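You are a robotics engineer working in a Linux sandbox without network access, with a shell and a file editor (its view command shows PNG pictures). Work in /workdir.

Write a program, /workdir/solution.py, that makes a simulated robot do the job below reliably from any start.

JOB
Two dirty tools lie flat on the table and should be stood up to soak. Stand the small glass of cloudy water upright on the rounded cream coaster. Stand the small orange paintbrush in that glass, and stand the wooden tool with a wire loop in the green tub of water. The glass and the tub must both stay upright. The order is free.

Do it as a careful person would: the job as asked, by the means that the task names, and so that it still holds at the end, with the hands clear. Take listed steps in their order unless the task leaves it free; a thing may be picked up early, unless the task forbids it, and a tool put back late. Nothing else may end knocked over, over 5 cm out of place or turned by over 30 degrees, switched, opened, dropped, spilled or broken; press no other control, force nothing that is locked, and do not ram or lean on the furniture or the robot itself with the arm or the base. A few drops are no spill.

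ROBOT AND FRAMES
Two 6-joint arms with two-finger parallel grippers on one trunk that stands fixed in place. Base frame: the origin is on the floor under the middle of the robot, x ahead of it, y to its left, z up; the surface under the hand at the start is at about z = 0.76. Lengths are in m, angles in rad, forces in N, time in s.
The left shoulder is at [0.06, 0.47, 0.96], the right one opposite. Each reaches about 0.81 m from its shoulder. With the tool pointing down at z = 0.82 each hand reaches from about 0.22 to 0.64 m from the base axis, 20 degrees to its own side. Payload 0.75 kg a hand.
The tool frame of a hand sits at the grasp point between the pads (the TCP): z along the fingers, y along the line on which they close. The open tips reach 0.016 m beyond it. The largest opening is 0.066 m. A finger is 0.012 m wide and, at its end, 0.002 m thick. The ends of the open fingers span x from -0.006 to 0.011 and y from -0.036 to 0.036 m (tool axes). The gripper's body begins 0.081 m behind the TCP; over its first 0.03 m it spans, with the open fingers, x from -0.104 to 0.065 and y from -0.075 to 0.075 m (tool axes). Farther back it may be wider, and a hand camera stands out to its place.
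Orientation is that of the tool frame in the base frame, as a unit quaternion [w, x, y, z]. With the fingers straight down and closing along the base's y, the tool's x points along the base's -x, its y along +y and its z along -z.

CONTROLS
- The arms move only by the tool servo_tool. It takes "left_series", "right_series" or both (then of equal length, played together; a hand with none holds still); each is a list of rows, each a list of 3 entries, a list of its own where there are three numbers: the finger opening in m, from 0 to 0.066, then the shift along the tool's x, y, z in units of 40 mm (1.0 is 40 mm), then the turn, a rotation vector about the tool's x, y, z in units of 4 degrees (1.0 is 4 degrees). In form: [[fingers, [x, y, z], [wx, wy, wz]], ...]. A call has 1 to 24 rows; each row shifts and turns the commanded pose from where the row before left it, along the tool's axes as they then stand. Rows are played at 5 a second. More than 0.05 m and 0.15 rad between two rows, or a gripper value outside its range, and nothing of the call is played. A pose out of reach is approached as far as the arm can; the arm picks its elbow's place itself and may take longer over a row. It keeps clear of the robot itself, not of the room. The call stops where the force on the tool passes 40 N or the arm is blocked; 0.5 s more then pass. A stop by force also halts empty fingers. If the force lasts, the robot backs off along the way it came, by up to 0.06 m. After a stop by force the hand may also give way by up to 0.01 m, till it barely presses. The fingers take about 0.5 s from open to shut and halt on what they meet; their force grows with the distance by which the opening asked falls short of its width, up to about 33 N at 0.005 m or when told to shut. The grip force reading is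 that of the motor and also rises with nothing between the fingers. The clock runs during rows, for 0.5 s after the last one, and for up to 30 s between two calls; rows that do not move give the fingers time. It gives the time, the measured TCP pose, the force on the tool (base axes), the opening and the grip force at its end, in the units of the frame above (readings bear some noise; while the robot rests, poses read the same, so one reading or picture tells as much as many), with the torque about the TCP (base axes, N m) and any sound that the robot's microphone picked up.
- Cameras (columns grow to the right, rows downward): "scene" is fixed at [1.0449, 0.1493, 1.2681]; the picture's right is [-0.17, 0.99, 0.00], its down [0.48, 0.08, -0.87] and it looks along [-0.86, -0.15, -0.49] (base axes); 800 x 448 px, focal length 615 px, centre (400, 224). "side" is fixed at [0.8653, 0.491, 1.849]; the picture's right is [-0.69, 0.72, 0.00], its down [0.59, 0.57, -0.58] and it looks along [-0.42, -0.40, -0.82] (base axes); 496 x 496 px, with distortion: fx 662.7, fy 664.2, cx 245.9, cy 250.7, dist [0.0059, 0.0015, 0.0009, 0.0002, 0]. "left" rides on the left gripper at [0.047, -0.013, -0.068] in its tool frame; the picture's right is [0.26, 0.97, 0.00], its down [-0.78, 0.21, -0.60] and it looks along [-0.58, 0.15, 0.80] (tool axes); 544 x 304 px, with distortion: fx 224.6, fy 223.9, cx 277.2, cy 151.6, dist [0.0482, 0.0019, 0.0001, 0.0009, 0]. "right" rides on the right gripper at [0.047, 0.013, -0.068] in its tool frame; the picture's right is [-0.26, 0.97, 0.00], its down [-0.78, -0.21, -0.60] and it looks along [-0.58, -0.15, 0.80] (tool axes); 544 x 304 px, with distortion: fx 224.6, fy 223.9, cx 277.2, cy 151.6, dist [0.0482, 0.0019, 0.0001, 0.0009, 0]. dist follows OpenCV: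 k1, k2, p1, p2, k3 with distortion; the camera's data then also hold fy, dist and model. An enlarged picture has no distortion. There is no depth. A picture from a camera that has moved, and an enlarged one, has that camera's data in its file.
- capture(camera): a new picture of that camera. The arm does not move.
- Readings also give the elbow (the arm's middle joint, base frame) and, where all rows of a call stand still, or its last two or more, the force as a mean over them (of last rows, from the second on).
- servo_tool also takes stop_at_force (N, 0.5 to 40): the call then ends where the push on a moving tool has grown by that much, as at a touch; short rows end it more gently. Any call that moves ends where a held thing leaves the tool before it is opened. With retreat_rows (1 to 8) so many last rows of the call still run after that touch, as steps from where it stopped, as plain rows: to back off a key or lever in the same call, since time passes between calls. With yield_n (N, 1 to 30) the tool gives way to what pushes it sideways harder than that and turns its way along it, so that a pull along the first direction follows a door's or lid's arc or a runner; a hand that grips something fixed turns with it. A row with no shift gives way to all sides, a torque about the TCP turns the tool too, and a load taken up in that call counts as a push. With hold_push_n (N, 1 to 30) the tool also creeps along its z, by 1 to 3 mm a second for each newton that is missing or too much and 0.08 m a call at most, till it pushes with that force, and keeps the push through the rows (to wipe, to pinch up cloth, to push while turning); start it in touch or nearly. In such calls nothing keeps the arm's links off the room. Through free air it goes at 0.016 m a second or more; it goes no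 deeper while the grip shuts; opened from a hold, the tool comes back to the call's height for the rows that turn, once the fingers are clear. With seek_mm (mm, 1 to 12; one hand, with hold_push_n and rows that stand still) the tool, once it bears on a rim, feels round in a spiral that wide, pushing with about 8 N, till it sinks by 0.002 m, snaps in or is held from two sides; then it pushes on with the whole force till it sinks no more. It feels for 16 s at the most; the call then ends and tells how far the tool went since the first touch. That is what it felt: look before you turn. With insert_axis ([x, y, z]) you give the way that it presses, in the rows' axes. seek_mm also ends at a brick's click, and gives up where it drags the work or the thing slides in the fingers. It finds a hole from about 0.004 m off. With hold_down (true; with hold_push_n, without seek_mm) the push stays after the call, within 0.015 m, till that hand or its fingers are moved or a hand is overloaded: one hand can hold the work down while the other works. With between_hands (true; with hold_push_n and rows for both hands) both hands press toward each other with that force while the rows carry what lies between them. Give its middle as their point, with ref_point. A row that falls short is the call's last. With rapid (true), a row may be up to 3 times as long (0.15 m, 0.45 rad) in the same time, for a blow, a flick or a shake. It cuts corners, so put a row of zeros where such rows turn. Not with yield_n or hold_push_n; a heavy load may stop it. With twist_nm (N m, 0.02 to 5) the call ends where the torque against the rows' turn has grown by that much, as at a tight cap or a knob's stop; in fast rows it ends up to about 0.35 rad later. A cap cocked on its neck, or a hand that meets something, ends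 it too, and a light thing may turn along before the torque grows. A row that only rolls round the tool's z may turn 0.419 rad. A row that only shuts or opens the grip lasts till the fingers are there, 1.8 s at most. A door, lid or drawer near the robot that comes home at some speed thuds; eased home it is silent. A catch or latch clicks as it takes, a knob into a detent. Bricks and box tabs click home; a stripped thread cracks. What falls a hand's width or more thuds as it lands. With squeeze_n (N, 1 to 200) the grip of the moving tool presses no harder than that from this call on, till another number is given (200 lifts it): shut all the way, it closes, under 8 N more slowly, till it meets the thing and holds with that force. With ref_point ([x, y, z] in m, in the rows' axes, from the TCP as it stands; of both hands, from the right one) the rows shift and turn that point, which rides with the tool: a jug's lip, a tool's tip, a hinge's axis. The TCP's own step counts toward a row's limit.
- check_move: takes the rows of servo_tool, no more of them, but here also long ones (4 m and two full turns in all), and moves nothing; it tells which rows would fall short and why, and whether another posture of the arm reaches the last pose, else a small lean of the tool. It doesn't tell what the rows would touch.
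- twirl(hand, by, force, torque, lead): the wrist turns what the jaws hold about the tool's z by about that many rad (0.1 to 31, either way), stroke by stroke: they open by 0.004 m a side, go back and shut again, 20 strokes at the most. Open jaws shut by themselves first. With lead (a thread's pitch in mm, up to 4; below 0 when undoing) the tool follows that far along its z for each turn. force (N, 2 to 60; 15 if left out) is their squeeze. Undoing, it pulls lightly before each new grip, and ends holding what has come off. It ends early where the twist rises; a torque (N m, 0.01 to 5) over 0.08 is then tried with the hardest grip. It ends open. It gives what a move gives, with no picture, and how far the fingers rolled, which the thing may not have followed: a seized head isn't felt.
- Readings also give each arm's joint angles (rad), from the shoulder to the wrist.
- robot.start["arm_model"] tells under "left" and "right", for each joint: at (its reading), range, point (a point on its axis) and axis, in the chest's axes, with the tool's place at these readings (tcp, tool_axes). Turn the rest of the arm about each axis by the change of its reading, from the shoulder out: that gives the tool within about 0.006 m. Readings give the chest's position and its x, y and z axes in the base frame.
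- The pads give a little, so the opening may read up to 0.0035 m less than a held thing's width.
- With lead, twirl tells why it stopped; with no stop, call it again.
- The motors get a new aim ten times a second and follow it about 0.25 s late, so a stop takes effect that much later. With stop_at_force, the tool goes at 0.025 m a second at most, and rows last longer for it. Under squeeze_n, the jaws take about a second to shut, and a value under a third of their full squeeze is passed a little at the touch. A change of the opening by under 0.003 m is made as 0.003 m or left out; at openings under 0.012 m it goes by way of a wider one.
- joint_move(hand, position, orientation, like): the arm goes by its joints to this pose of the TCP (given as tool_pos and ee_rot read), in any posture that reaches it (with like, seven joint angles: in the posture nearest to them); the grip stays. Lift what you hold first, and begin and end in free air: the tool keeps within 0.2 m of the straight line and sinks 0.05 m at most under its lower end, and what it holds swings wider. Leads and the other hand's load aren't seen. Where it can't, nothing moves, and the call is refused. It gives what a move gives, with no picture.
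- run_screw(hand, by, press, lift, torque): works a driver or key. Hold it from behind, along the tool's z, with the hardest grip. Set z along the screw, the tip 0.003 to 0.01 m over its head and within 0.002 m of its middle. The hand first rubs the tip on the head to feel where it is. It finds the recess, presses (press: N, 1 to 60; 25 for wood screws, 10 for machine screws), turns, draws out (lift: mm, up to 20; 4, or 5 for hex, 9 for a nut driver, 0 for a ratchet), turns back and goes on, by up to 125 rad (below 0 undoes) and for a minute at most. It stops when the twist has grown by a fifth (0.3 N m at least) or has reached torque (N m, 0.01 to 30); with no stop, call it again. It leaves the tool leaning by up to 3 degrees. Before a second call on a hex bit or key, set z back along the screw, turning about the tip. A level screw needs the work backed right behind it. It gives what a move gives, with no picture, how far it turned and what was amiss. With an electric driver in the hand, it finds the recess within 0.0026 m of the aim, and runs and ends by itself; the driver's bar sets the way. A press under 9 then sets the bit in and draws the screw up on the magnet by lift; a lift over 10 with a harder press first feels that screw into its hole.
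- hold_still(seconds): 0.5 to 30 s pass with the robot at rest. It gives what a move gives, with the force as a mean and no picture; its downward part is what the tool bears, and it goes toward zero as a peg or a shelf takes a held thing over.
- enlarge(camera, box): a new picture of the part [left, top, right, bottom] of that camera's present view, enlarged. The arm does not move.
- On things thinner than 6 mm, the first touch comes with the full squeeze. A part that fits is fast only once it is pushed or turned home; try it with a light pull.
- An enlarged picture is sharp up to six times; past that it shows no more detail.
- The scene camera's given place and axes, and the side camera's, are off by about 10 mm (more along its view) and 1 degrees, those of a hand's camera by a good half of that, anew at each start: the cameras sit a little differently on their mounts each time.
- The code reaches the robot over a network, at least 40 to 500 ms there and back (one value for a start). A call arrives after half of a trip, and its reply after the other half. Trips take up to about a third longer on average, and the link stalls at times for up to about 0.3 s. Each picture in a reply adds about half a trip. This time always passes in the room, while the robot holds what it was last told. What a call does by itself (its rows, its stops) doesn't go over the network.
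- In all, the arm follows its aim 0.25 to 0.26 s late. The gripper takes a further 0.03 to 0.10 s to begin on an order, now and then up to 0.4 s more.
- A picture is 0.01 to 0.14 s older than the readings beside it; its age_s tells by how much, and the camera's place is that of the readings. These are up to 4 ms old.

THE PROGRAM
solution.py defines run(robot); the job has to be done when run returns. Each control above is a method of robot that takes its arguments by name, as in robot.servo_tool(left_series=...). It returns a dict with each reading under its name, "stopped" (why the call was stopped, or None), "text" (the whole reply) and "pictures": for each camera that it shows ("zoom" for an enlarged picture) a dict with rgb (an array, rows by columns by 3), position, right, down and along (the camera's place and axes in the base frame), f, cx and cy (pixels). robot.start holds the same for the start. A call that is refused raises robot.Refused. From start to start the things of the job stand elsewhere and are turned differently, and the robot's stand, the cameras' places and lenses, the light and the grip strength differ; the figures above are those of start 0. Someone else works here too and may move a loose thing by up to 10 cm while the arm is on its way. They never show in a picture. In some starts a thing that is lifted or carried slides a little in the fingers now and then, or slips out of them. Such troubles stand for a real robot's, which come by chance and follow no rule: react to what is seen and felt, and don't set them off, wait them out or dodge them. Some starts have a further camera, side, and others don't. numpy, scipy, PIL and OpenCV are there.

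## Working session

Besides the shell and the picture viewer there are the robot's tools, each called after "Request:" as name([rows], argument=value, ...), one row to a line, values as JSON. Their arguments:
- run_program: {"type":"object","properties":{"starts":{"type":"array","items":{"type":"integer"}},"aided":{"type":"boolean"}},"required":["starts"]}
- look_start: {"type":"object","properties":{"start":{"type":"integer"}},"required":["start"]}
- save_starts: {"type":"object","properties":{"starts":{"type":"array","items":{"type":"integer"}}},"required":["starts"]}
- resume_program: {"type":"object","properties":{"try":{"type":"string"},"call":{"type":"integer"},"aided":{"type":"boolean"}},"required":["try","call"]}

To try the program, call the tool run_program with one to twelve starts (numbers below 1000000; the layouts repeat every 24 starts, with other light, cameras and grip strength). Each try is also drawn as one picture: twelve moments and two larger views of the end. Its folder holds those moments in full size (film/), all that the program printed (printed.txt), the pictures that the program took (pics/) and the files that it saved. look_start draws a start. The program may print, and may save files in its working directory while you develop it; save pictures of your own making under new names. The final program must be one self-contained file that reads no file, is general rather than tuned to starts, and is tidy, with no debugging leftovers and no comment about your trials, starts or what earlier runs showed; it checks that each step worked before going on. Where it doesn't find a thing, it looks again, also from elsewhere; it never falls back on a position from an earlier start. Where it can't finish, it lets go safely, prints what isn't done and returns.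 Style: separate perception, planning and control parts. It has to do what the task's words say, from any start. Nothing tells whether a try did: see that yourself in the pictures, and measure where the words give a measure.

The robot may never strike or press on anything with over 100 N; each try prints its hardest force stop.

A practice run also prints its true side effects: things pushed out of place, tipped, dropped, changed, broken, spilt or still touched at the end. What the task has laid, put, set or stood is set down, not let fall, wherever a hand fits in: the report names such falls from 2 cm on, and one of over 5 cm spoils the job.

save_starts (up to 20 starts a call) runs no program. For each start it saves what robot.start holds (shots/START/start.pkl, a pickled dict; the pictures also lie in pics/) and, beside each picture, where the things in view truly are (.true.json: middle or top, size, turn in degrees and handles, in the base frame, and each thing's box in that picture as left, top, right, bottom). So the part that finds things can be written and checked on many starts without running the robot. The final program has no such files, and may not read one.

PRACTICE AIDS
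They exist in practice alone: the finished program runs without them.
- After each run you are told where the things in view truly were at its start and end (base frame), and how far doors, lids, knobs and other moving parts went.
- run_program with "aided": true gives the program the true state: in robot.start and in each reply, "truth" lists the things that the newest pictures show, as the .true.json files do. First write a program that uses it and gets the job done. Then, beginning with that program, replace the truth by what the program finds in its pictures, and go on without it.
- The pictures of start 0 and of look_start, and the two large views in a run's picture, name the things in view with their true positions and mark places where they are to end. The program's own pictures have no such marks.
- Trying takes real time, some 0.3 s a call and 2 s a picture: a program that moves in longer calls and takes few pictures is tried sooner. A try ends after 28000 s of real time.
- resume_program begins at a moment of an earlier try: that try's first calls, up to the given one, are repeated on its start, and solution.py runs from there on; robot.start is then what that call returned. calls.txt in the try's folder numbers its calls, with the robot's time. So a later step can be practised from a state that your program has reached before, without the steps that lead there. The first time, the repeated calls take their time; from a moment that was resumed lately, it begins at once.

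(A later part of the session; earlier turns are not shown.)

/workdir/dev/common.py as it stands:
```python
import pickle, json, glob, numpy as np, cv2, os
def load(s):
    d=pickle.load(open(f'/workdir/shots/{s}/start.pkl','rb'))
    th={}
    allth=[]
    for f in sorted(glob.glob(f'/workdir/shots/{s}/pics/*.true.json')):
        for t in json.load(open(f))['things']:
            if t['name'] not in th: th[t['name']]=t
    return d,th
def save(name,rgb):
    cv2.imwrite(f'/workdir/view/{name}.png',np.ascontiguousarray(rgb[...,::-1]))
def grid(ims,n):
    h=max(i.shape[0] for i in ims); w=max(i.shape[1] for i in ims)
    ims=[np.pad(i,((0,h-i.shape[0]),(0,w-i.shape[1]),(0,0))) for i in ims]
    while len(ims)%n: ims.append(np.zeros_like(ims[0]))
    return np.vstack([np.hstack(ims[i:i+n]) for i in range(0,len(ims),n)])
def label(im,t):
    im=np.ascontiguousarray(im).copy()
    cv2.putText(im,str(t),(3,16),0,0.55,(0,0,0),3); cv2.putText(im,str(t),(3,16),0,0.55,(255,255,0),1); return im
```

```bash
cd /workdir/dev; python3 -c "
from common import *
for s in range(20,40):
    d,th=load(s)
    print(s,list(d['pictures']), np.round(d['pictures']['scene']['position'],2), d['left_tool_pos'], d['right_tool_pos'])
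    if s<26:
      for n in ['small glass','round clay coaster','small paintbrush','wire loop tool','clay reclaim tub','vitamin bottle']:
        t=th.get(n)
        print('    ',n, t and (t['centre'],t['size'],t['yaw'],t['foot_top_z']))
for k in range(4):
    save(f'scene{k}',grid([label(load(s)[0]['pictures']['scene']['rgb'],s) for s in range(6*k,6*k+6)],2))
for k in range(2):
    save(f'side{k}',grid([label(load(s)[0]['pictures']['side']['rgb'],s) for s in range(12*k,12*k+12)],4))
"
```

```text
20 ['scene', 'right', 'left', 'side'] [1.04 0.   1.22] [0.3173, 0.158, 1.0683] [0.3392, -0.1006, 1.0102]
     small glass ([0.35, 0.091, 0.785], [0.045, 0.044, 0.05], -22.0, [0.76, 0.81])
     round clay coaster ([0.249, 0.062, 0.764], [0.07, 0.07, 0.008], 42.0, [0.76, 0.768])
     small paintbrush ([0.533, -0.068, 0.762], [0.087, 0.006, 0.005], 179.0, [0.76, 0.765])
     wire loop tool ([0.405, -0.107, 0.766], [0.144, 0.014, 0.012], -19.0, [0.76, 0.772])
     clay reclaim tub ([0.493, 0.085, 0.793], [0.09, 0.088, 0.065], 166.0, [0.76, 0.825])
     vitamin bottle ([0.622, 0.309, 0.823], [0.067, 0.067, 0.126], -96.0, [0.76, 0.886])
21 ['scene', 'right', 'left', 'side'] [ 0.63 -1.07  1.18] [0.2751, 0.0937, 1.0883] [0.265, -0.118, 1.0959]
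     small glass ([0.567, -0.096, 0.785], [0.045, 0.044, 0.05], -133.0, [0.76, 0.81])
     round clay coaster ([0.306, 0.066, 0.764], [0.07, 0.07, 0.008], 93.0, [0.76, 0.768])
     small paintbrush ([0.436, -0.059, 0.762], [0.087, 0.006, 0.005], 50.0, [0.76, 0.765])
     wire loop tool ([0.338, -0.173, 0.766], [0.144, 0.014, 0.012], 129.0, [0.76, 0.772])
     clay reclaim tub ([0.552, 0.15, 0.793], [0.09, 0.088, 0.065], 120.0, [0.76, 0.825])
     vitamin bottle None
22 ['scene', 'right', 'left', 'side'] [0.65 0.61 1.26] [0.3383, 0.1041, 1.0102] [0.3347, -0.1152, 1.0104]
     small glass ([0.588, 0.046, 0.785], [0.045, 0.044, 0.05], -90.0, [0.76, 0.81])
     round clay coaster ([0.25, -0.044, 0.764], [0.07, 0.07, 0.008], -165.0, [0.76, 0.768])
     small paintbrush ([0.465, -0.051, 0.762], [0.087, 0.006, 0.005], -22.0, [0.76, 0.765])
     wire loop tool ([0.343, -0.116, 0.766], [0.144, 0.014, 0.012], 99.0, [0.76, 0.772])
     clay reclaim tub ([0.493, 0.099, 0.793], [0.09, 0.088, 0.065], -58.0, [0.76, 0.825])
     vitamin bottle ([0.622, 0.259, 0.823], [0.067, 0.067, 0.126], -96.0, [0.76, 0.886])
23 ['scene', 'right', 'left', 'side'] [ 0.65 -0.74  1.16] [0.3256, 0.1392, 1.0119] [0.2722, -0.1015, 1.0819]
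     small glass ([0.544, 0.0, 0.785], [0.045, 0.044, 0.05], -138.0, [0.76, 0.81])
     round clay coaster ([0.31, 0.074, 0.764], [0.07, 0.07, 0.008], 47.0, [0.76, 0.768])
     small paintbrush ([0.586, -0.164, 0.762], [0.087, 0.006, 0.005], 99.0, [0.76, 0.765])
     wire loop tool ([0.326, -0.159, 0.766], [0.144, 0.014, 0.012], -174.0, [0.76, 0.772])
     clay reclaim tub ([0.586, 0.095, 0.793], [0.09, 0.088, 0.065], 8.0, [0.76, 0.825])
     vitamin bottle ([0.672, 0.209, 0.823], [0.067, 0.067, 0.126], -96.0, [0.76, 0.886])
24 ['scene', 'right', 'left', 'side'] [0.81 0.61 1.17] [0.3292, 0.1322, 1.0107] [0.3783, -0.1791, 1.0107]
     small glass ([0.574, -0.072, 0.785], [0.045, 0.044, 0.05], -102.0, [0.76, 0.81])
     round clay coaster ([0.3, -0.037, 0.764], [0.07, 0.07, 0.008], 163.0, [0.76, 0.768])
     small paintbrush ([0.458, -0.107, 0.762], [0.087, 0.006, 0.005], 39.0, [0.76, 0.765])
     wire loop tool ([0.341, -0.2, 0.766], [0.144, 0.014, 0.012], -19.0, [0.76, 0.772])
     clay reclaim tub ([0.551, 0.215, 0.793], [0.09, 0.088, 0.065], 170.0, [0.76, 0.825])
     vitamin bottle ([0.672, 0.209, 0.823], [0.067, 0.067, 0.126], -96.0, [0.76, 0.886])
25 ['scene', 'right', 'left', 'side'] [ 0.87 -0.52  1.07] [0.3365, 0.1093, 1.0101] [0.3126, -0.1667, 1.0912]
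     small glass ([0.444, -0.017, 0.785], [0.045, 0.044, 0.05], -85.0, [0.76, 0.81])
     round clay coaster ([0.293, 0.039, 0.764], [0.07, 0.07, 0.008], -94.0, [0.76, 0.768])
     small paintbrush ([0.446, -0.124, 0.762], [0.087, 0.006, 0.005], 72.0, [0.76, 0.765])
     wire loop tool ([0.306, -0.051, 0.766], [0.144, 0.014, 0.012], -179.0, [0.76, 0.772])
     clay reclaim tub ([0.544, 0.066, 0.793], [0.09, 0.088, 0.065], 164.0, [0.76, 0.825])
     vitamin bottle ([0.672, 0.209, 0.823], [0.067, 0.067, 0.126], -96.0, [0.76, 0.886])
26 ['scene', 'right', 'left', 'side'] [ 0.66 -0.65  1.18] [0.2695, 0.1075, 1.0631] [0.3107, -0.1703, 1.0975]
27 ['scene', 'right', 'left', 'side'] [ 0.56 -0.64  1.21] [0.3283, 0.1324, 1.0109] [0.3259, -0.1379, 1.0114]
28 ['scene', 'right', 'left', 'side'] [1.09 0.02 1.07] [0.2786, 0.0798, 1.0515] [0.3763, -0.1822, 1.0108]
29 ['scene', 'right', 'left', 'side'] [ 0.23 -0.77  1.08] [0.2791, 0.0796, 1.0662] [0.3297, -0.1277, 1.055]
30 ['scene', 'right', 'left', 'side'] [ 1.03 -0.19  1.17] [0.3348, 0.116, 1.0456] [0.3599, -0.2132, 1.0124]
31 ['scene', 'right', 'left', 'side'] [ 0.58 -0.71  1.11] [0.3309, 0.1267, 1.0114] [0.309, -0.1732, 1.1128]
32 ['scene', 'right', 'left', 'side'] [ 0.92 -0.47  1.11] [0.3475, 0.0675, 1.0096] [0.2952, -0.1962, 1.1005]
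33 ['scene', 'right', 'left', 'side'] [1.06 0.15 1.14] [0.3534, 0.0246, 1.0097] [0.3467, -0.3175, 1.0587]
34 ['scene', 'right', 'left', 'side'] [ 0.91 -0.48  1.12] [0.3326, 0.1224, 1.0111] [0.2721, -0.1008, 1.0866]
35 ['scene', 'right', 'left', 'side'] [0.55 0.72 1.12] [0.2761, 0.09, 1.0767] [0.3242, -0.1422, 1.0117]
36 ['scene', 'right', 'left', 'side'] [ 1.26 -0.01  1.22] [0.279, 0.0796, 1.073] [0.3152, -0.73, 1.0584]
37 ['scene', 'right', 'left', 'side'] [0.62 0.66 1.08] [0.3365, 0.1112, 1.0307] [0.3289, -0.1315, 1.0112]
38 ['scene', 'right', 'left', 'side'] [ 1.09 -0.05  1.15] [0.2654, 0.1182, 1.0723] [0.268, -0.1112, 1.0868]
39 ['scene', 'right', 'left', 'side'] [ 1.08 -0.27  1.18] [0.3252, 0.1403, 1.0112] [0.3013, -0.1859, 1.0821]
```

View /workdir/view/scene0.png

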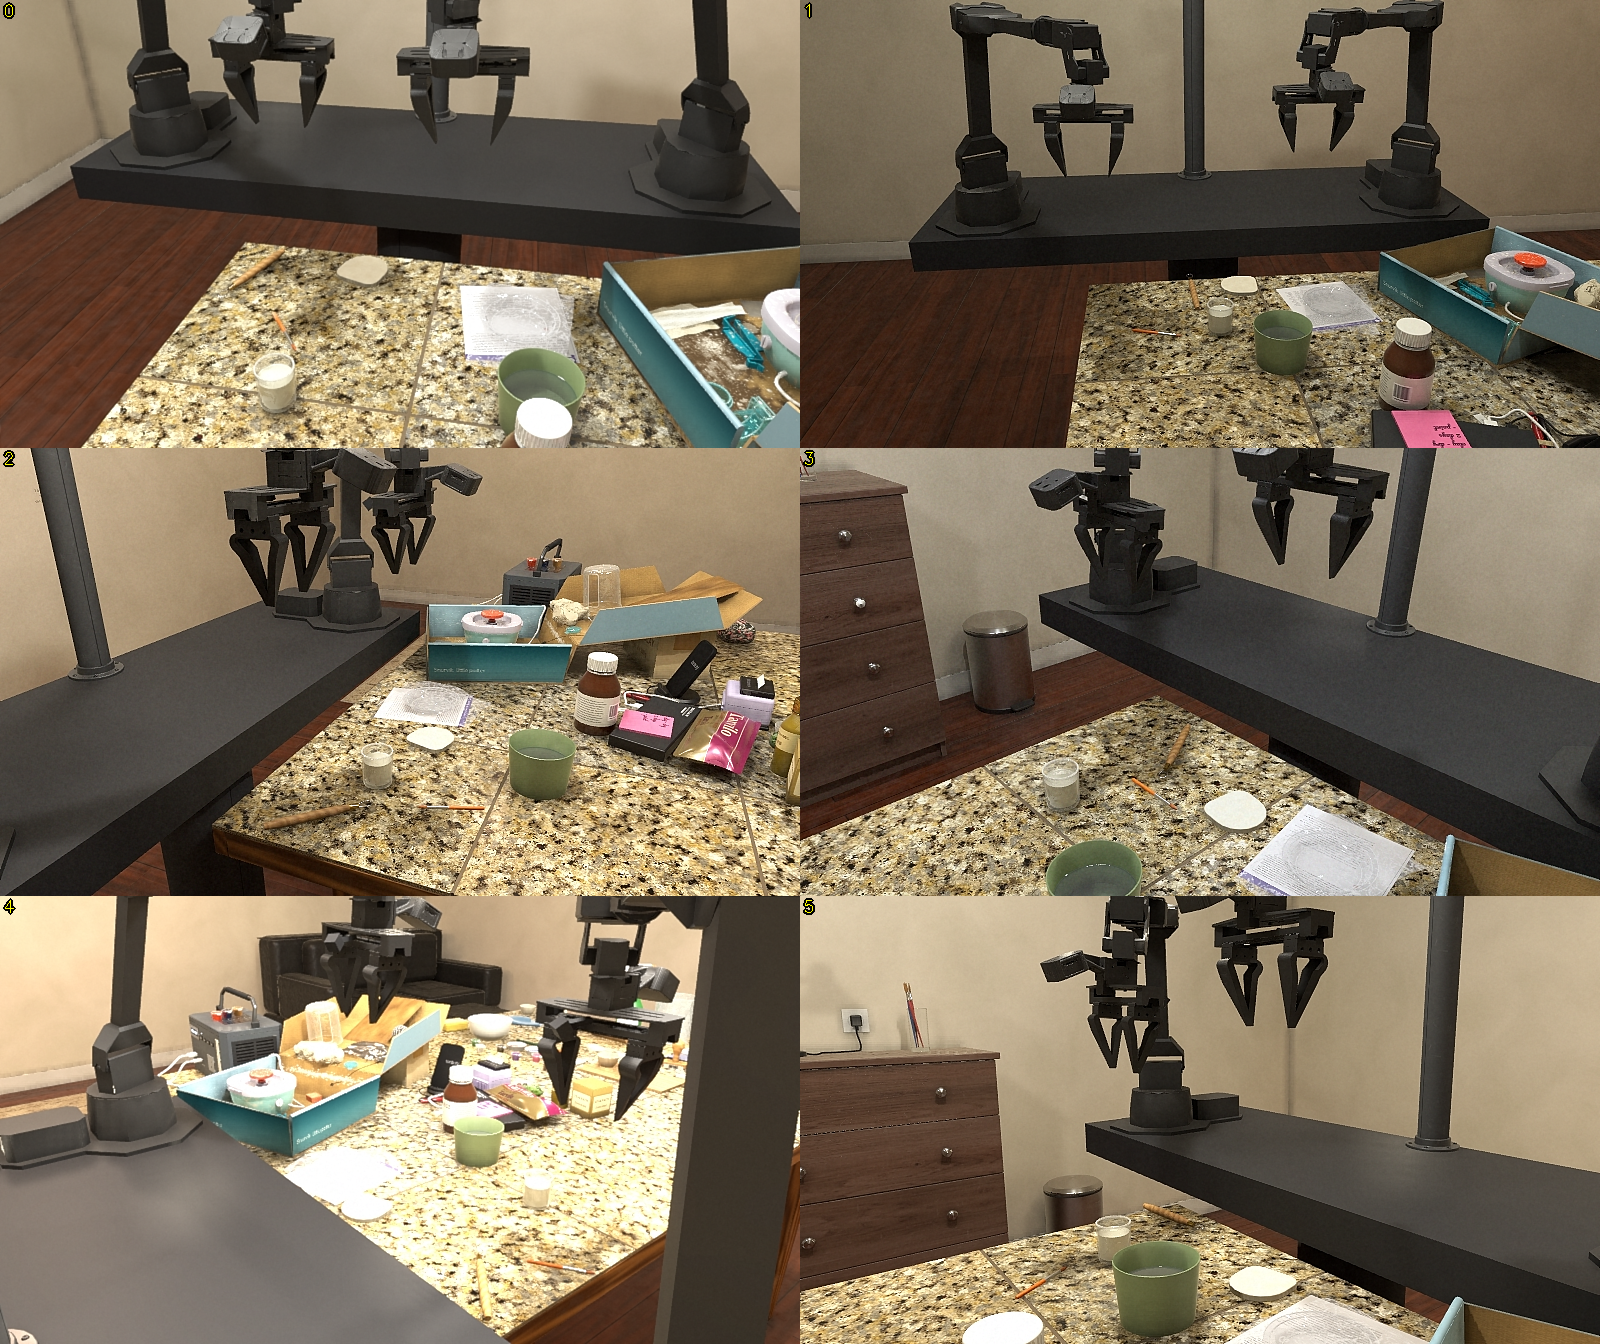

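View /workdir/view/scene1.png

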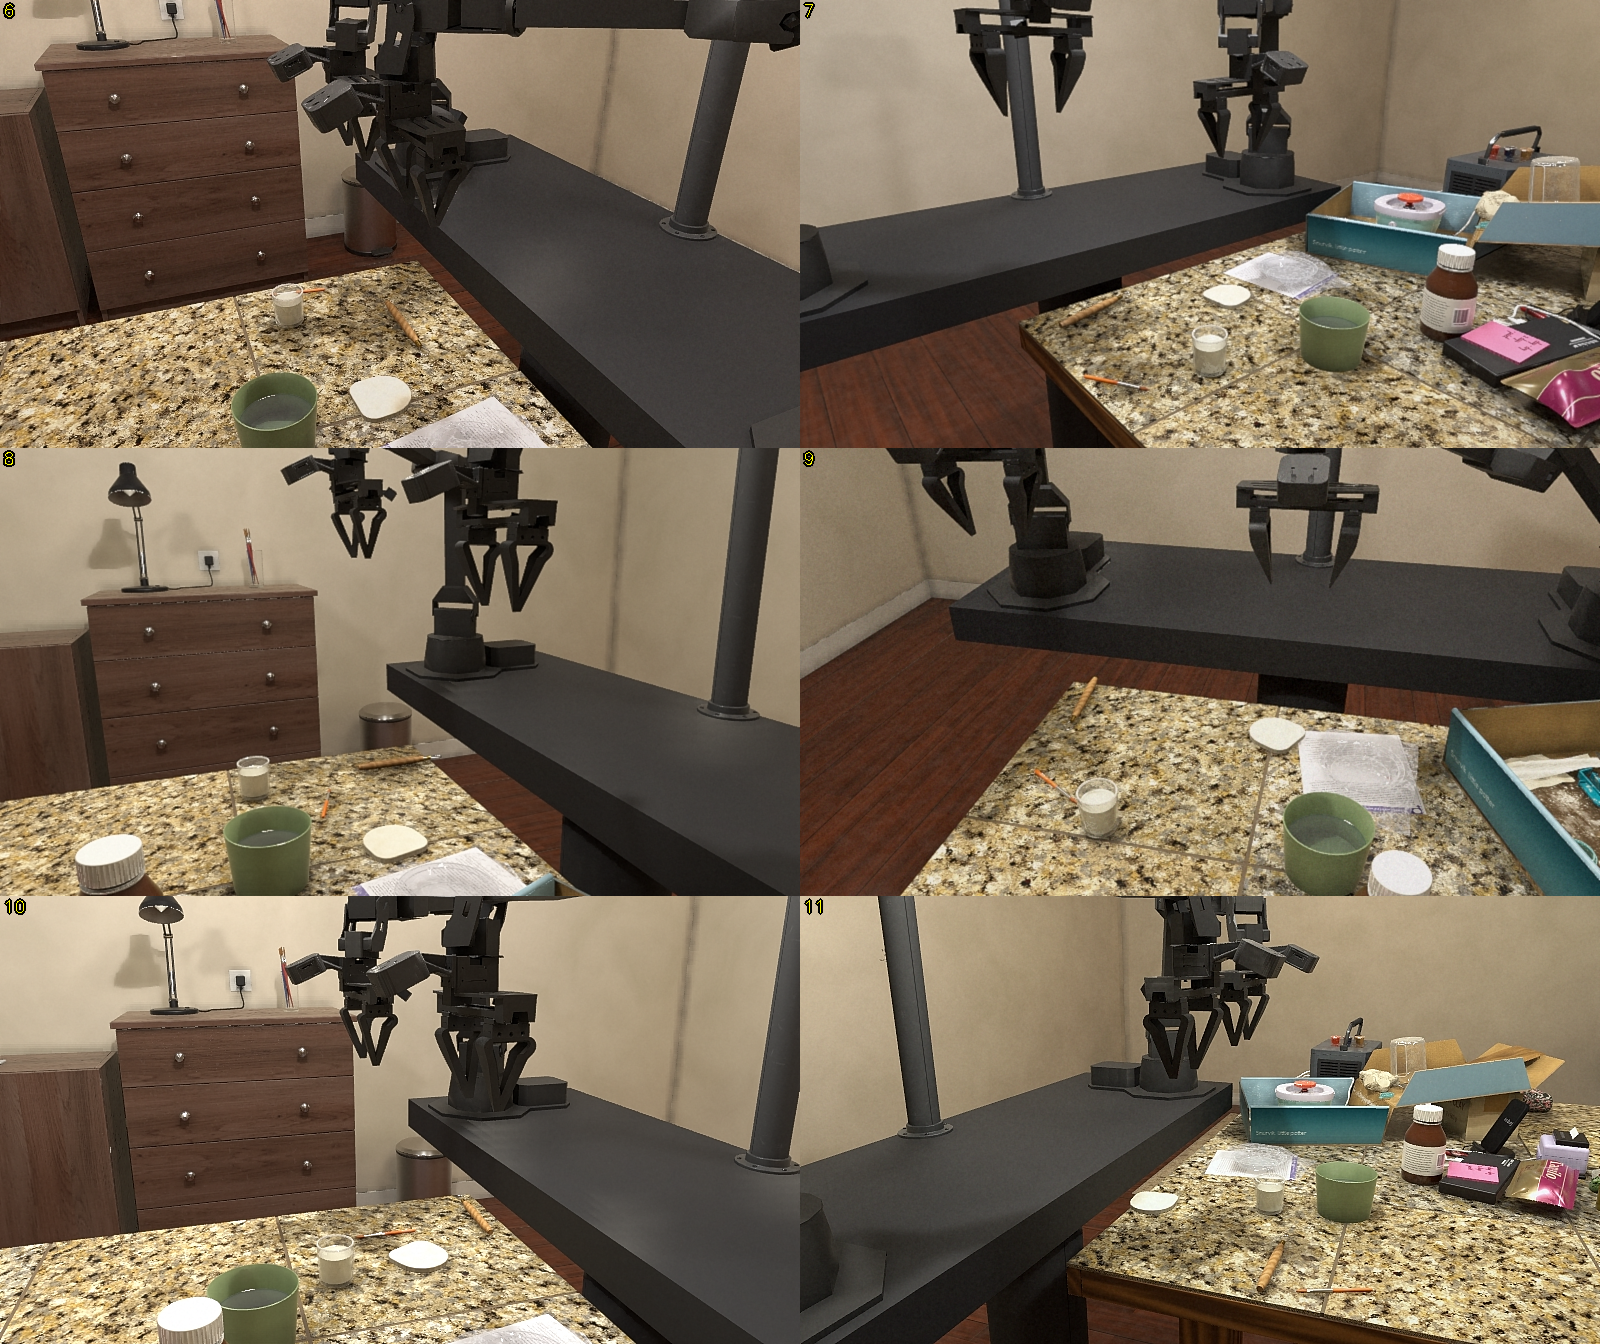

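View /workdir/view/side0.png

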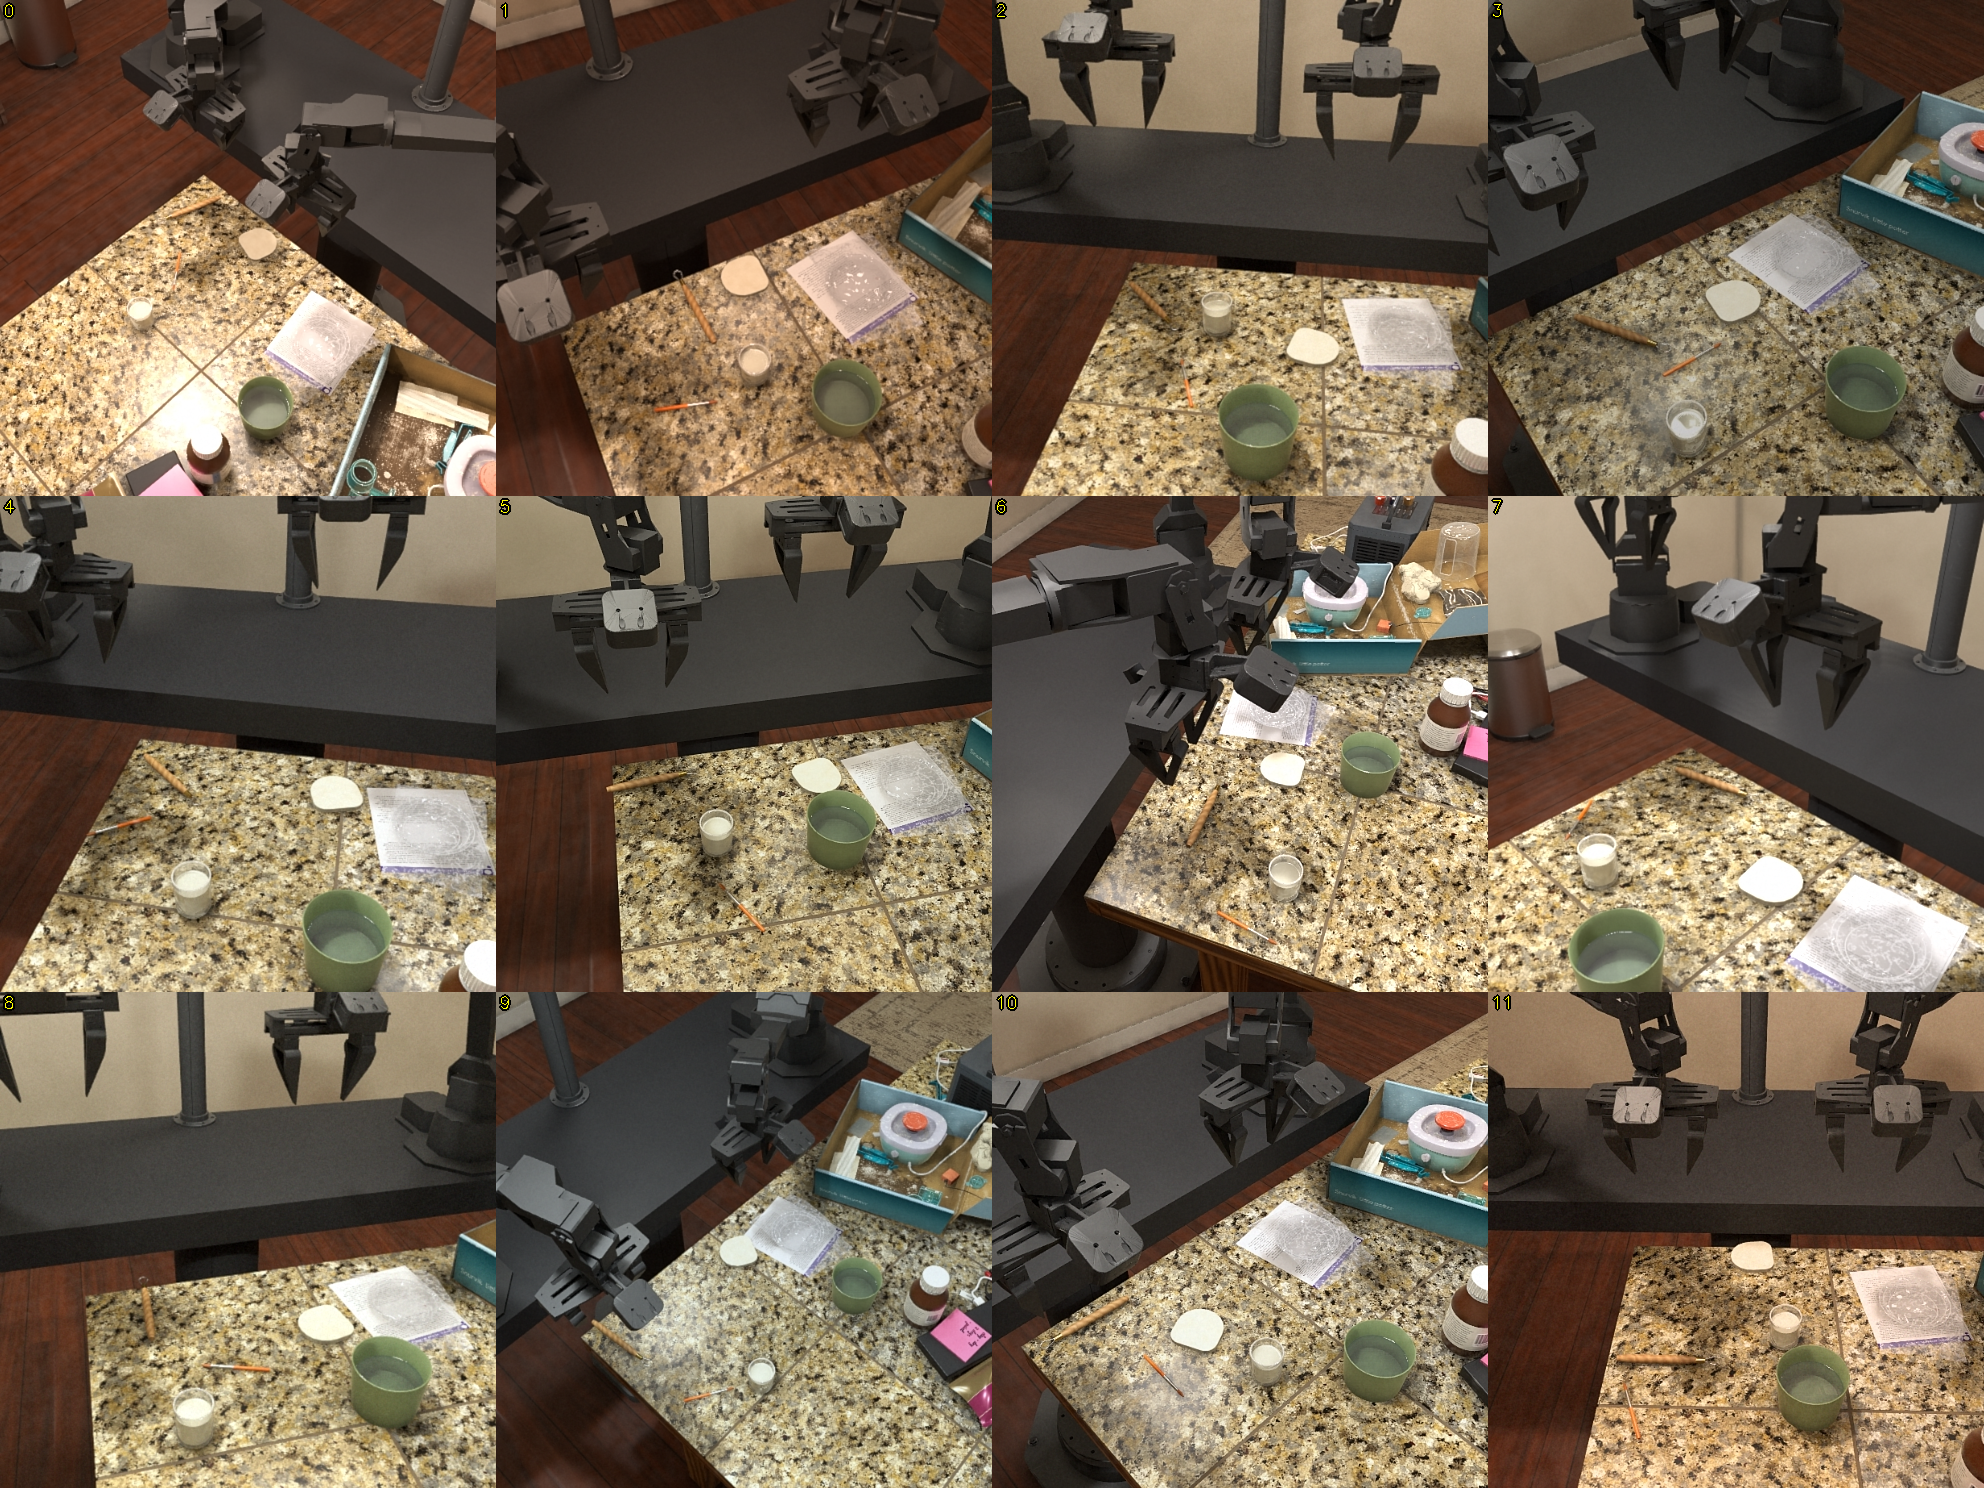

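```bash
cd /workdir/dev; python3 -c "
from common import *
save('hand0',grid([label(load(s)[0]['pictures'][c]['rgb'],str(s)+c) for s in range(0,8) for c in ('right','left')][:15],3))
"
```

```text
(no output)
```

View /workdir/view/hand0.png

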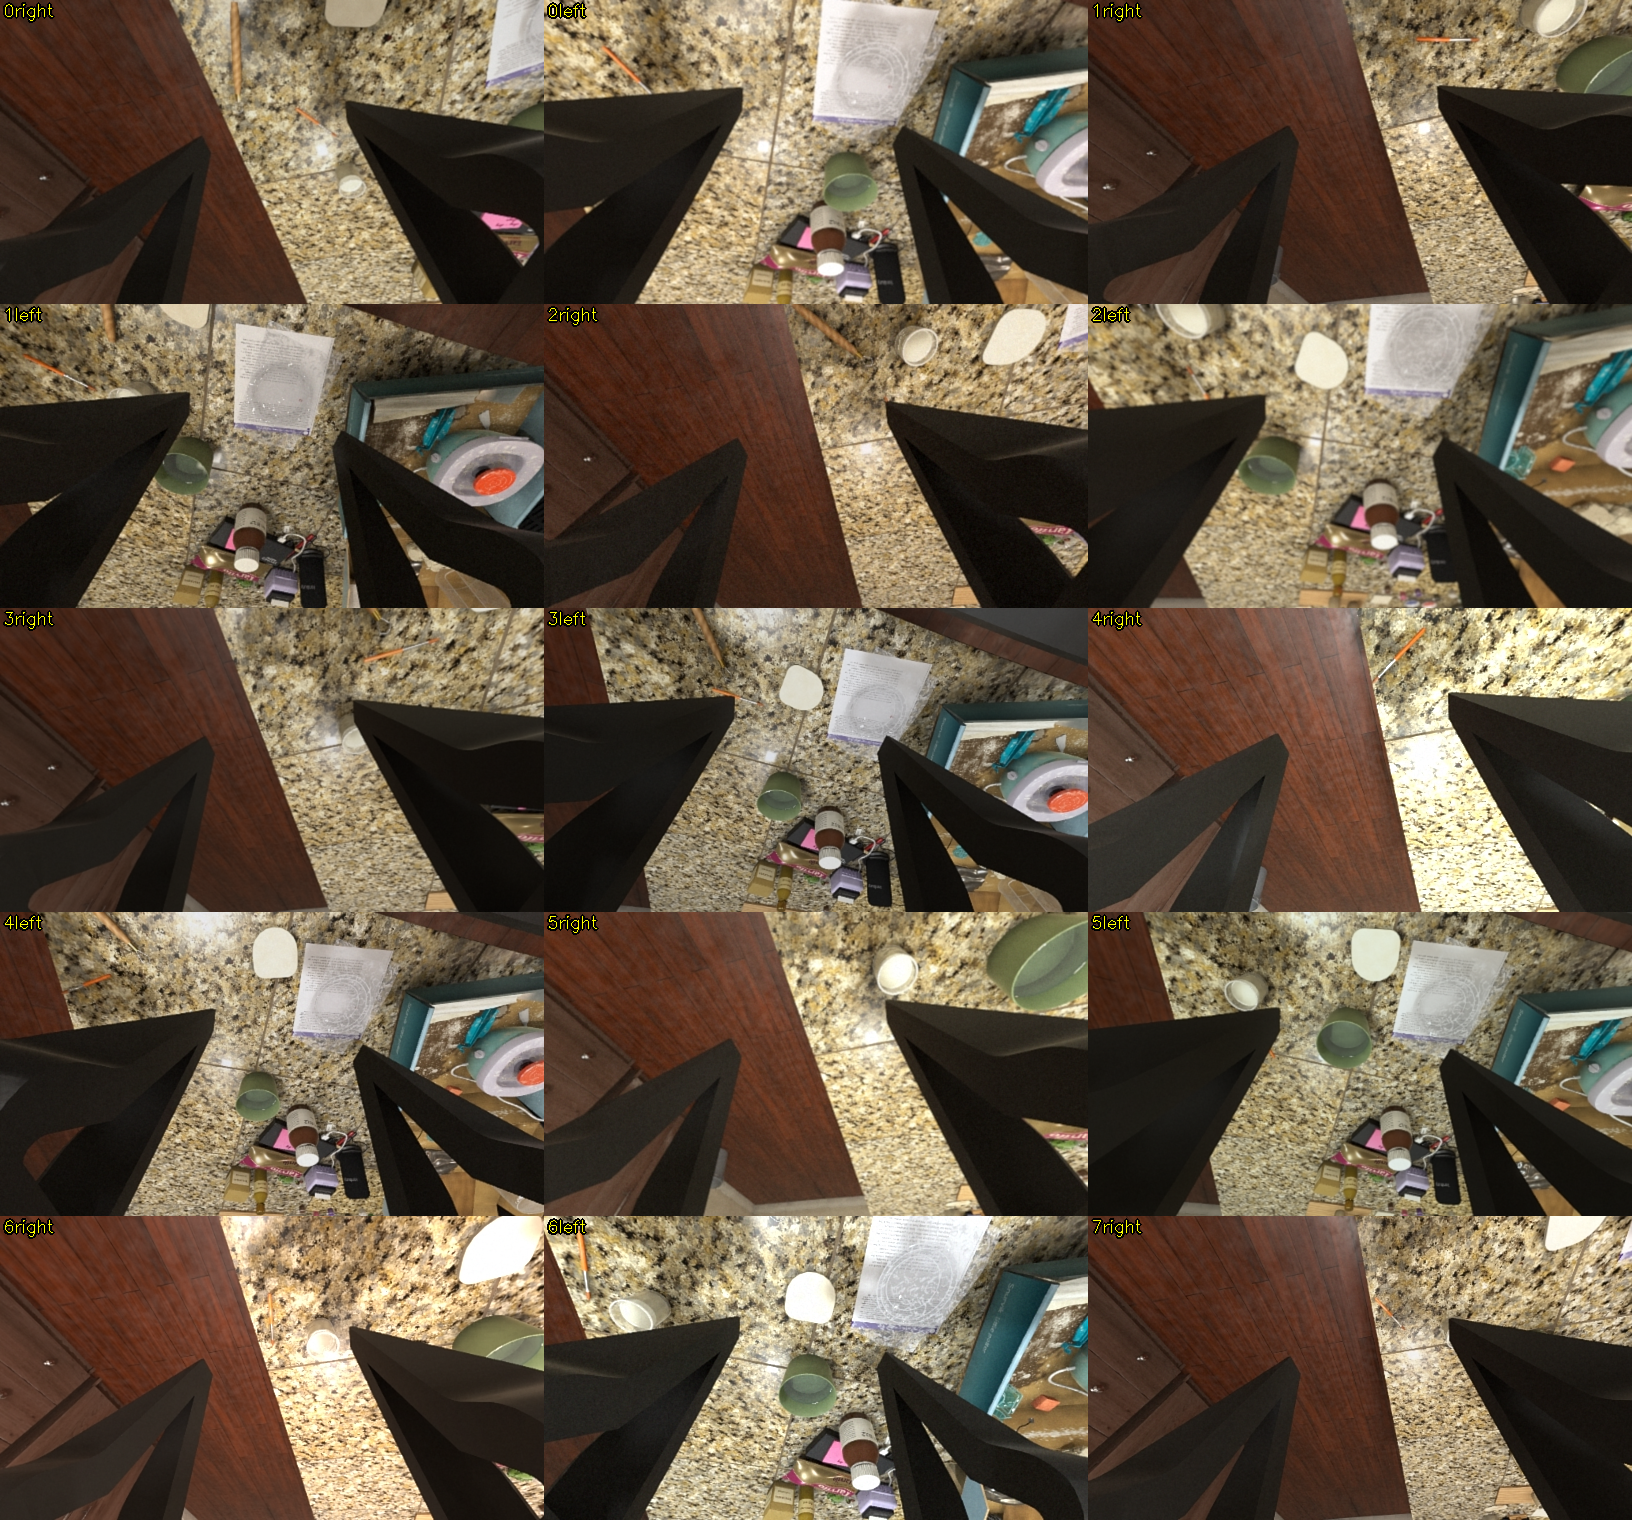

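```bash
cd /workdir; cat > dev/explib.py <<'E'
import time, pickle, numpy as np, cv2
from scipy.spatial.transform import Rotation as Rot
def Rz(a): return Rot.from_rotvec([0,0,a]).as_matrix()
def Ry(a): return Rot.from_rotvec([0,a,0]).as_matrix()
def Rx(a): return Rot.from_rotvec([a,0,0]).as_matrix()
def q2R(q): return Rot.from_quat([q[1],q[2],q[3],q[0]]).as_matrix()
def R2q(R):
    q=Rot.from_matrix(R).as_quat(); return [float(q[3]),float(q[0]),float(q[1]),float(q[2])]
def orient(az,tilt):
    "fingers lean toward azimuth az by tilt (deg); camera looks toward az"
    return Rz(np.radians(az))@Ry(np.pi-np.radians(tilt))
class Exp:
    def __init__(s,robot):
        s.r=robot; s.last=robot.start; s.log=[('start',None,robot.start)]
        s.cmd={h:(np.array(robot.start[h+'_tool_pos']),q2R(robot.start[h+'_ee_rot'])) for h in('left','right')}
        s.open={'left':0.066,'right':0.066}
    def call(s,name,tag=None,**k):
        t=time.time(); r=getattr(s.r,name)(**k)
        s.log.append((name,(tag,k),r))
        if 'left_tool_pos' in r: s.last=r
        print(name,tag,'real %.1f'%(time.time()-t),'t',r.get('time'),'stopped',r.get('stopped'),list(r.get('pictures',{})))
        return r
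    def pose(s,h): return np.array(s.last[h+'_tool_pos']),q2R(s.last[h+'_ee_rot'])
    def rows(s,h,p,R,step=0.025,astep=0.1,frm=None):
        p0,R0=frm or s.cmd[h]; p=np.array(p,float)
        w=Rot.from_matrix(R0.T@R).as_rotvec()
        n=max(1,int(np.ceil(max(np.linalg.norm(p-p0)/step,np.linalg.norm(w)/astep))))
        rows=[];Rc=R0
        for i in range(n):
            rows.append([s.open[h],(Rc.T@(p-p0)/n/0.04).tolist(),(np.degrees(w)/n/4).tolist()])
            Rc=Rc@Rot.from_rotvec(w/n).as_matrix()
        return rows
    def go(s,h,p,R,step=0.025,tag=None,**k):
        rows=s.rows(h,p,R,step)
        for i in range(0,len(rows),24):
            r=s.call('servo_tool',tag,**{h+'_series':rows[i:i+24]},**k)
        s.cmd[h]=(np.array(p,float),R)
        s.report(h); return r
    def report(s,h):
        p,R=s.cmd[h]; pm,Rm=s.pose(h)
        print('   ',h,'cmd',np.round(p,4),'err mm',np.round((pm-p)*1e3,1),'rot',np.round(np.degrees(Rot.from_matrix(Rm@R.T).as_rotvec()),1),'F',s.last[h+'_ft_force'],'w',s.last[h+'_gripper_width'],s.last[h+'_finger_force'])
    def dump(s): pickle.dump(s.log,open('log.pkl','wb'))
def thing(r,name):
    tr=r['truth']
    if isinstance(tr,dict): tr=tr.get('things',tr)
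    for t in tr:
        if t['name']==name: return t
E
cat > dev/e1.py <<'E'
def run(robot):
    e=Exp(robot)
    print(str(robot.start['truth'])[:300])
    print([a for a in dir(robot) if not a.startswith('_')])
    r=e.call('enlarge',camera='scene',box=[200,230,400,430]); print(r['text'][:600],{k:(v if k!='rgb' else v.shape) for k,v in r['pictures']['zoom'].items()}, list(r))
    r=e.call('enlarge',camera='right',box=[0,0,544,304]); print({k:(v if k!='rgb' else v.shape) for k,v in r['pictures']['zoom'].items()})
    r=e.call('capture',camera='right'); print(r['text'],list(r))
    r=e.call('check_move',right_series=e.rows('right',[0.8,0.2,0.9],orient(0,0),step=1,astep=9)); print(r)
    r=e.call('check_move',right_series=e.rows('right',[0.15,-0.1,0.8],orient(0,0),step=1,astep=9)); print(r)
    r=e.go('left',[0.35,0.35,1.1],orient(0,0)); print(r['text'])
    r=e.go('right',[0.35,-0.15,0.95],orient(30,0))
    r=e.call('hold_still',seconds=1); e.report('right')
    e.go('right',[0.40,-0.15,0.88],orient(39,0))
    e.call('enlarge',camera='right',box=[180,0,380,200])
    e.go('right',[0.38,-0.22,0.86],orient(-19,-20))
    e.call('enlarge',camera='right',box=[150,0,400,250])
    e.go('right',[0.5,-0.1,0.88],orient(20,0))
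    e.call('enlarge',camera='right',box=[180,0,380,200])
    r=e.call('joint_move',hand='right',position=[0.3,-0.1,0.9],orientation=R2q(orient(90,0))); print(r['text'])
    e.cmd['right']=(np.array([0.3,-0.1,0.9]),orient(90,0)); e.report('right')
    e.call('capture',camera='right')
    e.open['right']=0.0
    e.go('right',[0.3,-0.1,0.86],orient(90,0),step=0.008)
    e.dump()
E
cat dev/explib.py dev/e1.py > solution.py
```

```text
(no output)
```

Request:
run_program(starts=[0], aided=true)

```text
start 0: the program ran to its end; ended at 19 s after 17 calls; force stops 0; side effects: none; picture: runs/003_start0/film.png
truly, at the start (base frame, m): small glass middle [0.574, -0.072, 0.785], turned -102.0 degrees; round clay coaster middle [0.3, -0.037, 0.764], turned 163.0 degrees; small paintbrush middle [0.458, -0.107, 0.762], turned 39.0 degrees; wire loop tool middle [0.341, -0.2, 0.766], turned -19.0 degrees; clay reclaim tub middle [0.551, 0.215, 0.793], turned 170.0 degrees; clear plastic film middle [0.388, 0.201, 0.773], its own corners [[0.304, 0.271, 0.76], [0.291, 0.151, 0.76], [0.472, 0.131, 0.76], [0.486, 0.248, 0.76]], 99% lying open; clear parts tray middle [0.386, 0.195, 0.769], turned -90.0 degrees; instruction leaflet middle [0.377, 0.189, 0.76], its own corners [[0.288, 0.247, 0.76], [0.308, 0.109, 0.76], [0.466, 0.132, 0.76], [0.446, 0.27, 0.76]], 100% lying open; lid middle [0.672, 0.209, 0.88], turned -96.0 degrees; used paper towel middle [0.344, 0.397, 0.765], its own corners [[0.296, 0.427, 0.763], [0.342, 0.34, 0.765], [0.392, 0.366, 0.763], [0.347, 0.454, 0.764]], 100% lying open; used paper towel middle [0.335, 0.421, 0.77], its own corners [[0.29, 0.483, 0.769], [0.352, 0.345, 0.768], [0.379, 0.359, 0.771], [0.317, 0.497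, 0.771]], 90% lying open; vitamin bottle middle [0.672, 0.209, 0.823], turned -96.0 degrees; clay mould tube middle [0.521, 0.395, 0.784], turned -90.0 degrees; vase shaping guide middle [0.366, 0.467, 0.767], turned -90.0 degrees; wheel speed dial middle [0.412, 0.481, 0.799], turned to 0.0 degrees (shut 0.0, open 180.0); cardboard box middle [0.426, 0.486, 0.801], turned -71.0 degrees
truly, at the end (base frame, m): small glass middle [0.574, -0.072, 0.785], turned -102.0 degrees; round clay coaster middle [0.3, -0.037, 0.764], turned 163.0 degrees; small paintbrush middle [0.458, -0.107, 0.762], turned 39.0 degrees; wire loop tool middle [0.341, -0.2, 0.766], turned -19.0 degrees; clay reclaim tub middle [0.551, 0.215, 0.793], turned 170.0 degrees; instruction leaflet middle [0.377, 0.189, 0.76], its own corners [[0.288, 0.247, 0.76], [0.308, 0.109, 0.76], [0.466, 0.132, 0.76], [0.446, 0.27, 0.76]], 100% lying open; clear parts tray middle [0.386, 0.195, 0.769], turned -90.0 degrees; wheel head middle [0.408, 0.546, 0.841], turned -90.0 degrees; clear plastic film middle [0.388, 0.201, 0.773], its own corners [[0.304, 0.271, 0.76], [0.291, 0.151, 0.76], [0.472, 0.131, 0.76], [0.486, 0.248, 0.76]], 99% lying open; wheel speed dial middle [0.412, 0.481, 0.799], turned to 0.0 degrees (shut 0.0, open 180.0); wheel spindle middle [0.408, 0.546, 0.832], turned to -0.0 degrees (shut 0.0, open 360.0); used paper towel middle [0.335, 0.421, 0.77], its own corners [[0.29, 0.483, 0.769], [0.352, 0.345, 0.768], [0.379, 0.359, 0.771], [0.317, 0.497, 0.771]], 90% lying open; used paper towel middle [0.344, 0.397, 0.765], its own corners [[0.296, 0.427, 0.763], [0.342, 0.34, 0.765], [0.392, 0.366, 0.763], [0.347, 0.454, 0.764]], 100% lying open; splash pan middle [0.408, 0.546,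 0.827], turned -79.0 degrees; cardboard box middle [0.426, 0.486, 0.801], turned -71.0 degrees; vase shaping guide middle [0.366, 0.467, 0.767], turned -90.0 degrees
truly, parts that move: wheel speed dial turns from 0 (shut) to 180 (open) degrees: 0 at the start, 0 to 0 on the way, 0 at the end; wheel spindle turns from 0 (shut) to 360 (open) degrees: -0 at the start, -0 to -0 on the way, -0 at the end
ght_tool_pos: [0.3252, -0.1412, 1.0106]
right_ee_rot: [-0.004, 0.0, 1.0, -0.004]
right_ft_force: [4.0, 5.3, 3.1]
right_torque: [-0.26, 0.12, 0.0]
right_gripper_width: 0.066
right_finger_force: 0.0
right_joint angles: [0.892, 0.229, 0.0, 1.436, 0.0, 1.489, 0.892]
right_elbow: [0.1392, -0.3719, 1.239]
left joints allow a turn about the tool's z of: [3.316, -2.618]
chest position: [-0.0, 0.0001, 0.9601]
chest axes: [[1.0, 0.0, 0.0], [0.0, 1.0, 0.0], [0.0, 0.0, 1.0]]
servo_tool None real 1.1 t 5.9 stopped None []
    right cmd [ 0.35 -0.15  0.95] err mm [-0.3  1.2  7.2] rot [ 0.8 -0.6 -0.1] F [1.6, 1.8, 5.1] w 0.066 0.2
hold_still None real 1.2 t 7.6 stopped None []
    right cmd [ 0.35 -0.15  0.95] err mm [0.  1.1 6.2] rot [ 0.8 -0.6  0. ] F [-0.9, 0.6, 4.3] w 0.066 0.1
servo_tool None real 1.1 t 9.1 stopped None []
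    right cmd [ 0.4  -0.15  0.88] err mm [-2.9 -0.4  5.5] rot [ 0.1 -0.1 -0.4] F [-11.3, -9.9, 0.4] w 0.066 0.1
enlarge None real 0.5 t None stopped None ['zoom']
servo_tool None real 1.9 t 12.2 stopped None []
    right cmd [ 0.38 -0.22  0.86] err mm [ 1.2  1.4 -1.3] rot [ 0.1 -0.2  0.5] F [7.6, 4.9, -0.8] w 0.066 0.0
enlarge None real 0.7 t None stopped None ['zoom']
servo_tool None real 1.5 t 14.8 stopped None []
    right cmd [ 0.5  -0.1   0.88] err mm [-1.7 -1.8  3.3] rot [ 0.5  0.4 -0.3] F [-19.6, -17.9, -3.2] w 0.066 0.2
enlarge None real 0.6 t None stopped None ['zoom']
joint_move None real 1.4 t 16.9 stopped None []
time: 16.9
left_tool_pos: [0.3534, 0.3505, 1.097]
left_ee_rot: [-0.007, -0.002, 1.0, -0.002]
left_ft_force: [6.0, -3.9, 1.0]
left_torque: [0.01, -0.19, 0.02]
left_gripper_width: 0.066
left_finger_force: 0.0
left_joint angles: [0.38, -0.129, 0.0, 1.593, 0.01, 1.688, 0.384]
left_elbow: [0.0789, 0.4618, 1.265]
right_tool_pos: [0.3002, -0.1028, 0.8827]
right_ee_rot: [-0.023, -0.704, 0.71, -0.004]
right_ft_force: [9.6, 14.1, -2.0]
right_torque: [-0.21, 0.26, -0.06]
right_gripper_width: 0.066
right_finger_force: 0.1
right_joint angles: [0.991, 0.419, 0.0, 1.59, 0.0, 1.18, -0.571]
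right_elbow: [0.1572, -0.3223, 1.2102]
chest position: [-0.0, 0.0001, 0.9601]
chest axes: [[1.0, 0.0, 0.0], [0.0, 1.0, 0.0], [0.0, 0.0, 1.0]]
    right cmd [ 0.3 -0.1  0.9] err mm [  0.2  -2.8 -17.3] rot [-2.2  1.5 -0.5] F [9.6, 14.1, -2.0] w 0.066 0.1
capture None real 0.8 t None stopped None ['right']
servo_tool None real 1.3 t 19.1 stopped None []
    right cmd [ 0.3  -0.1   0.86] err mm [-0.3 -1.9 -1.6] rot [-0.3  0.2 -0.2] F [1.8, 2.7, 4.5] w 0.0 23.4
```

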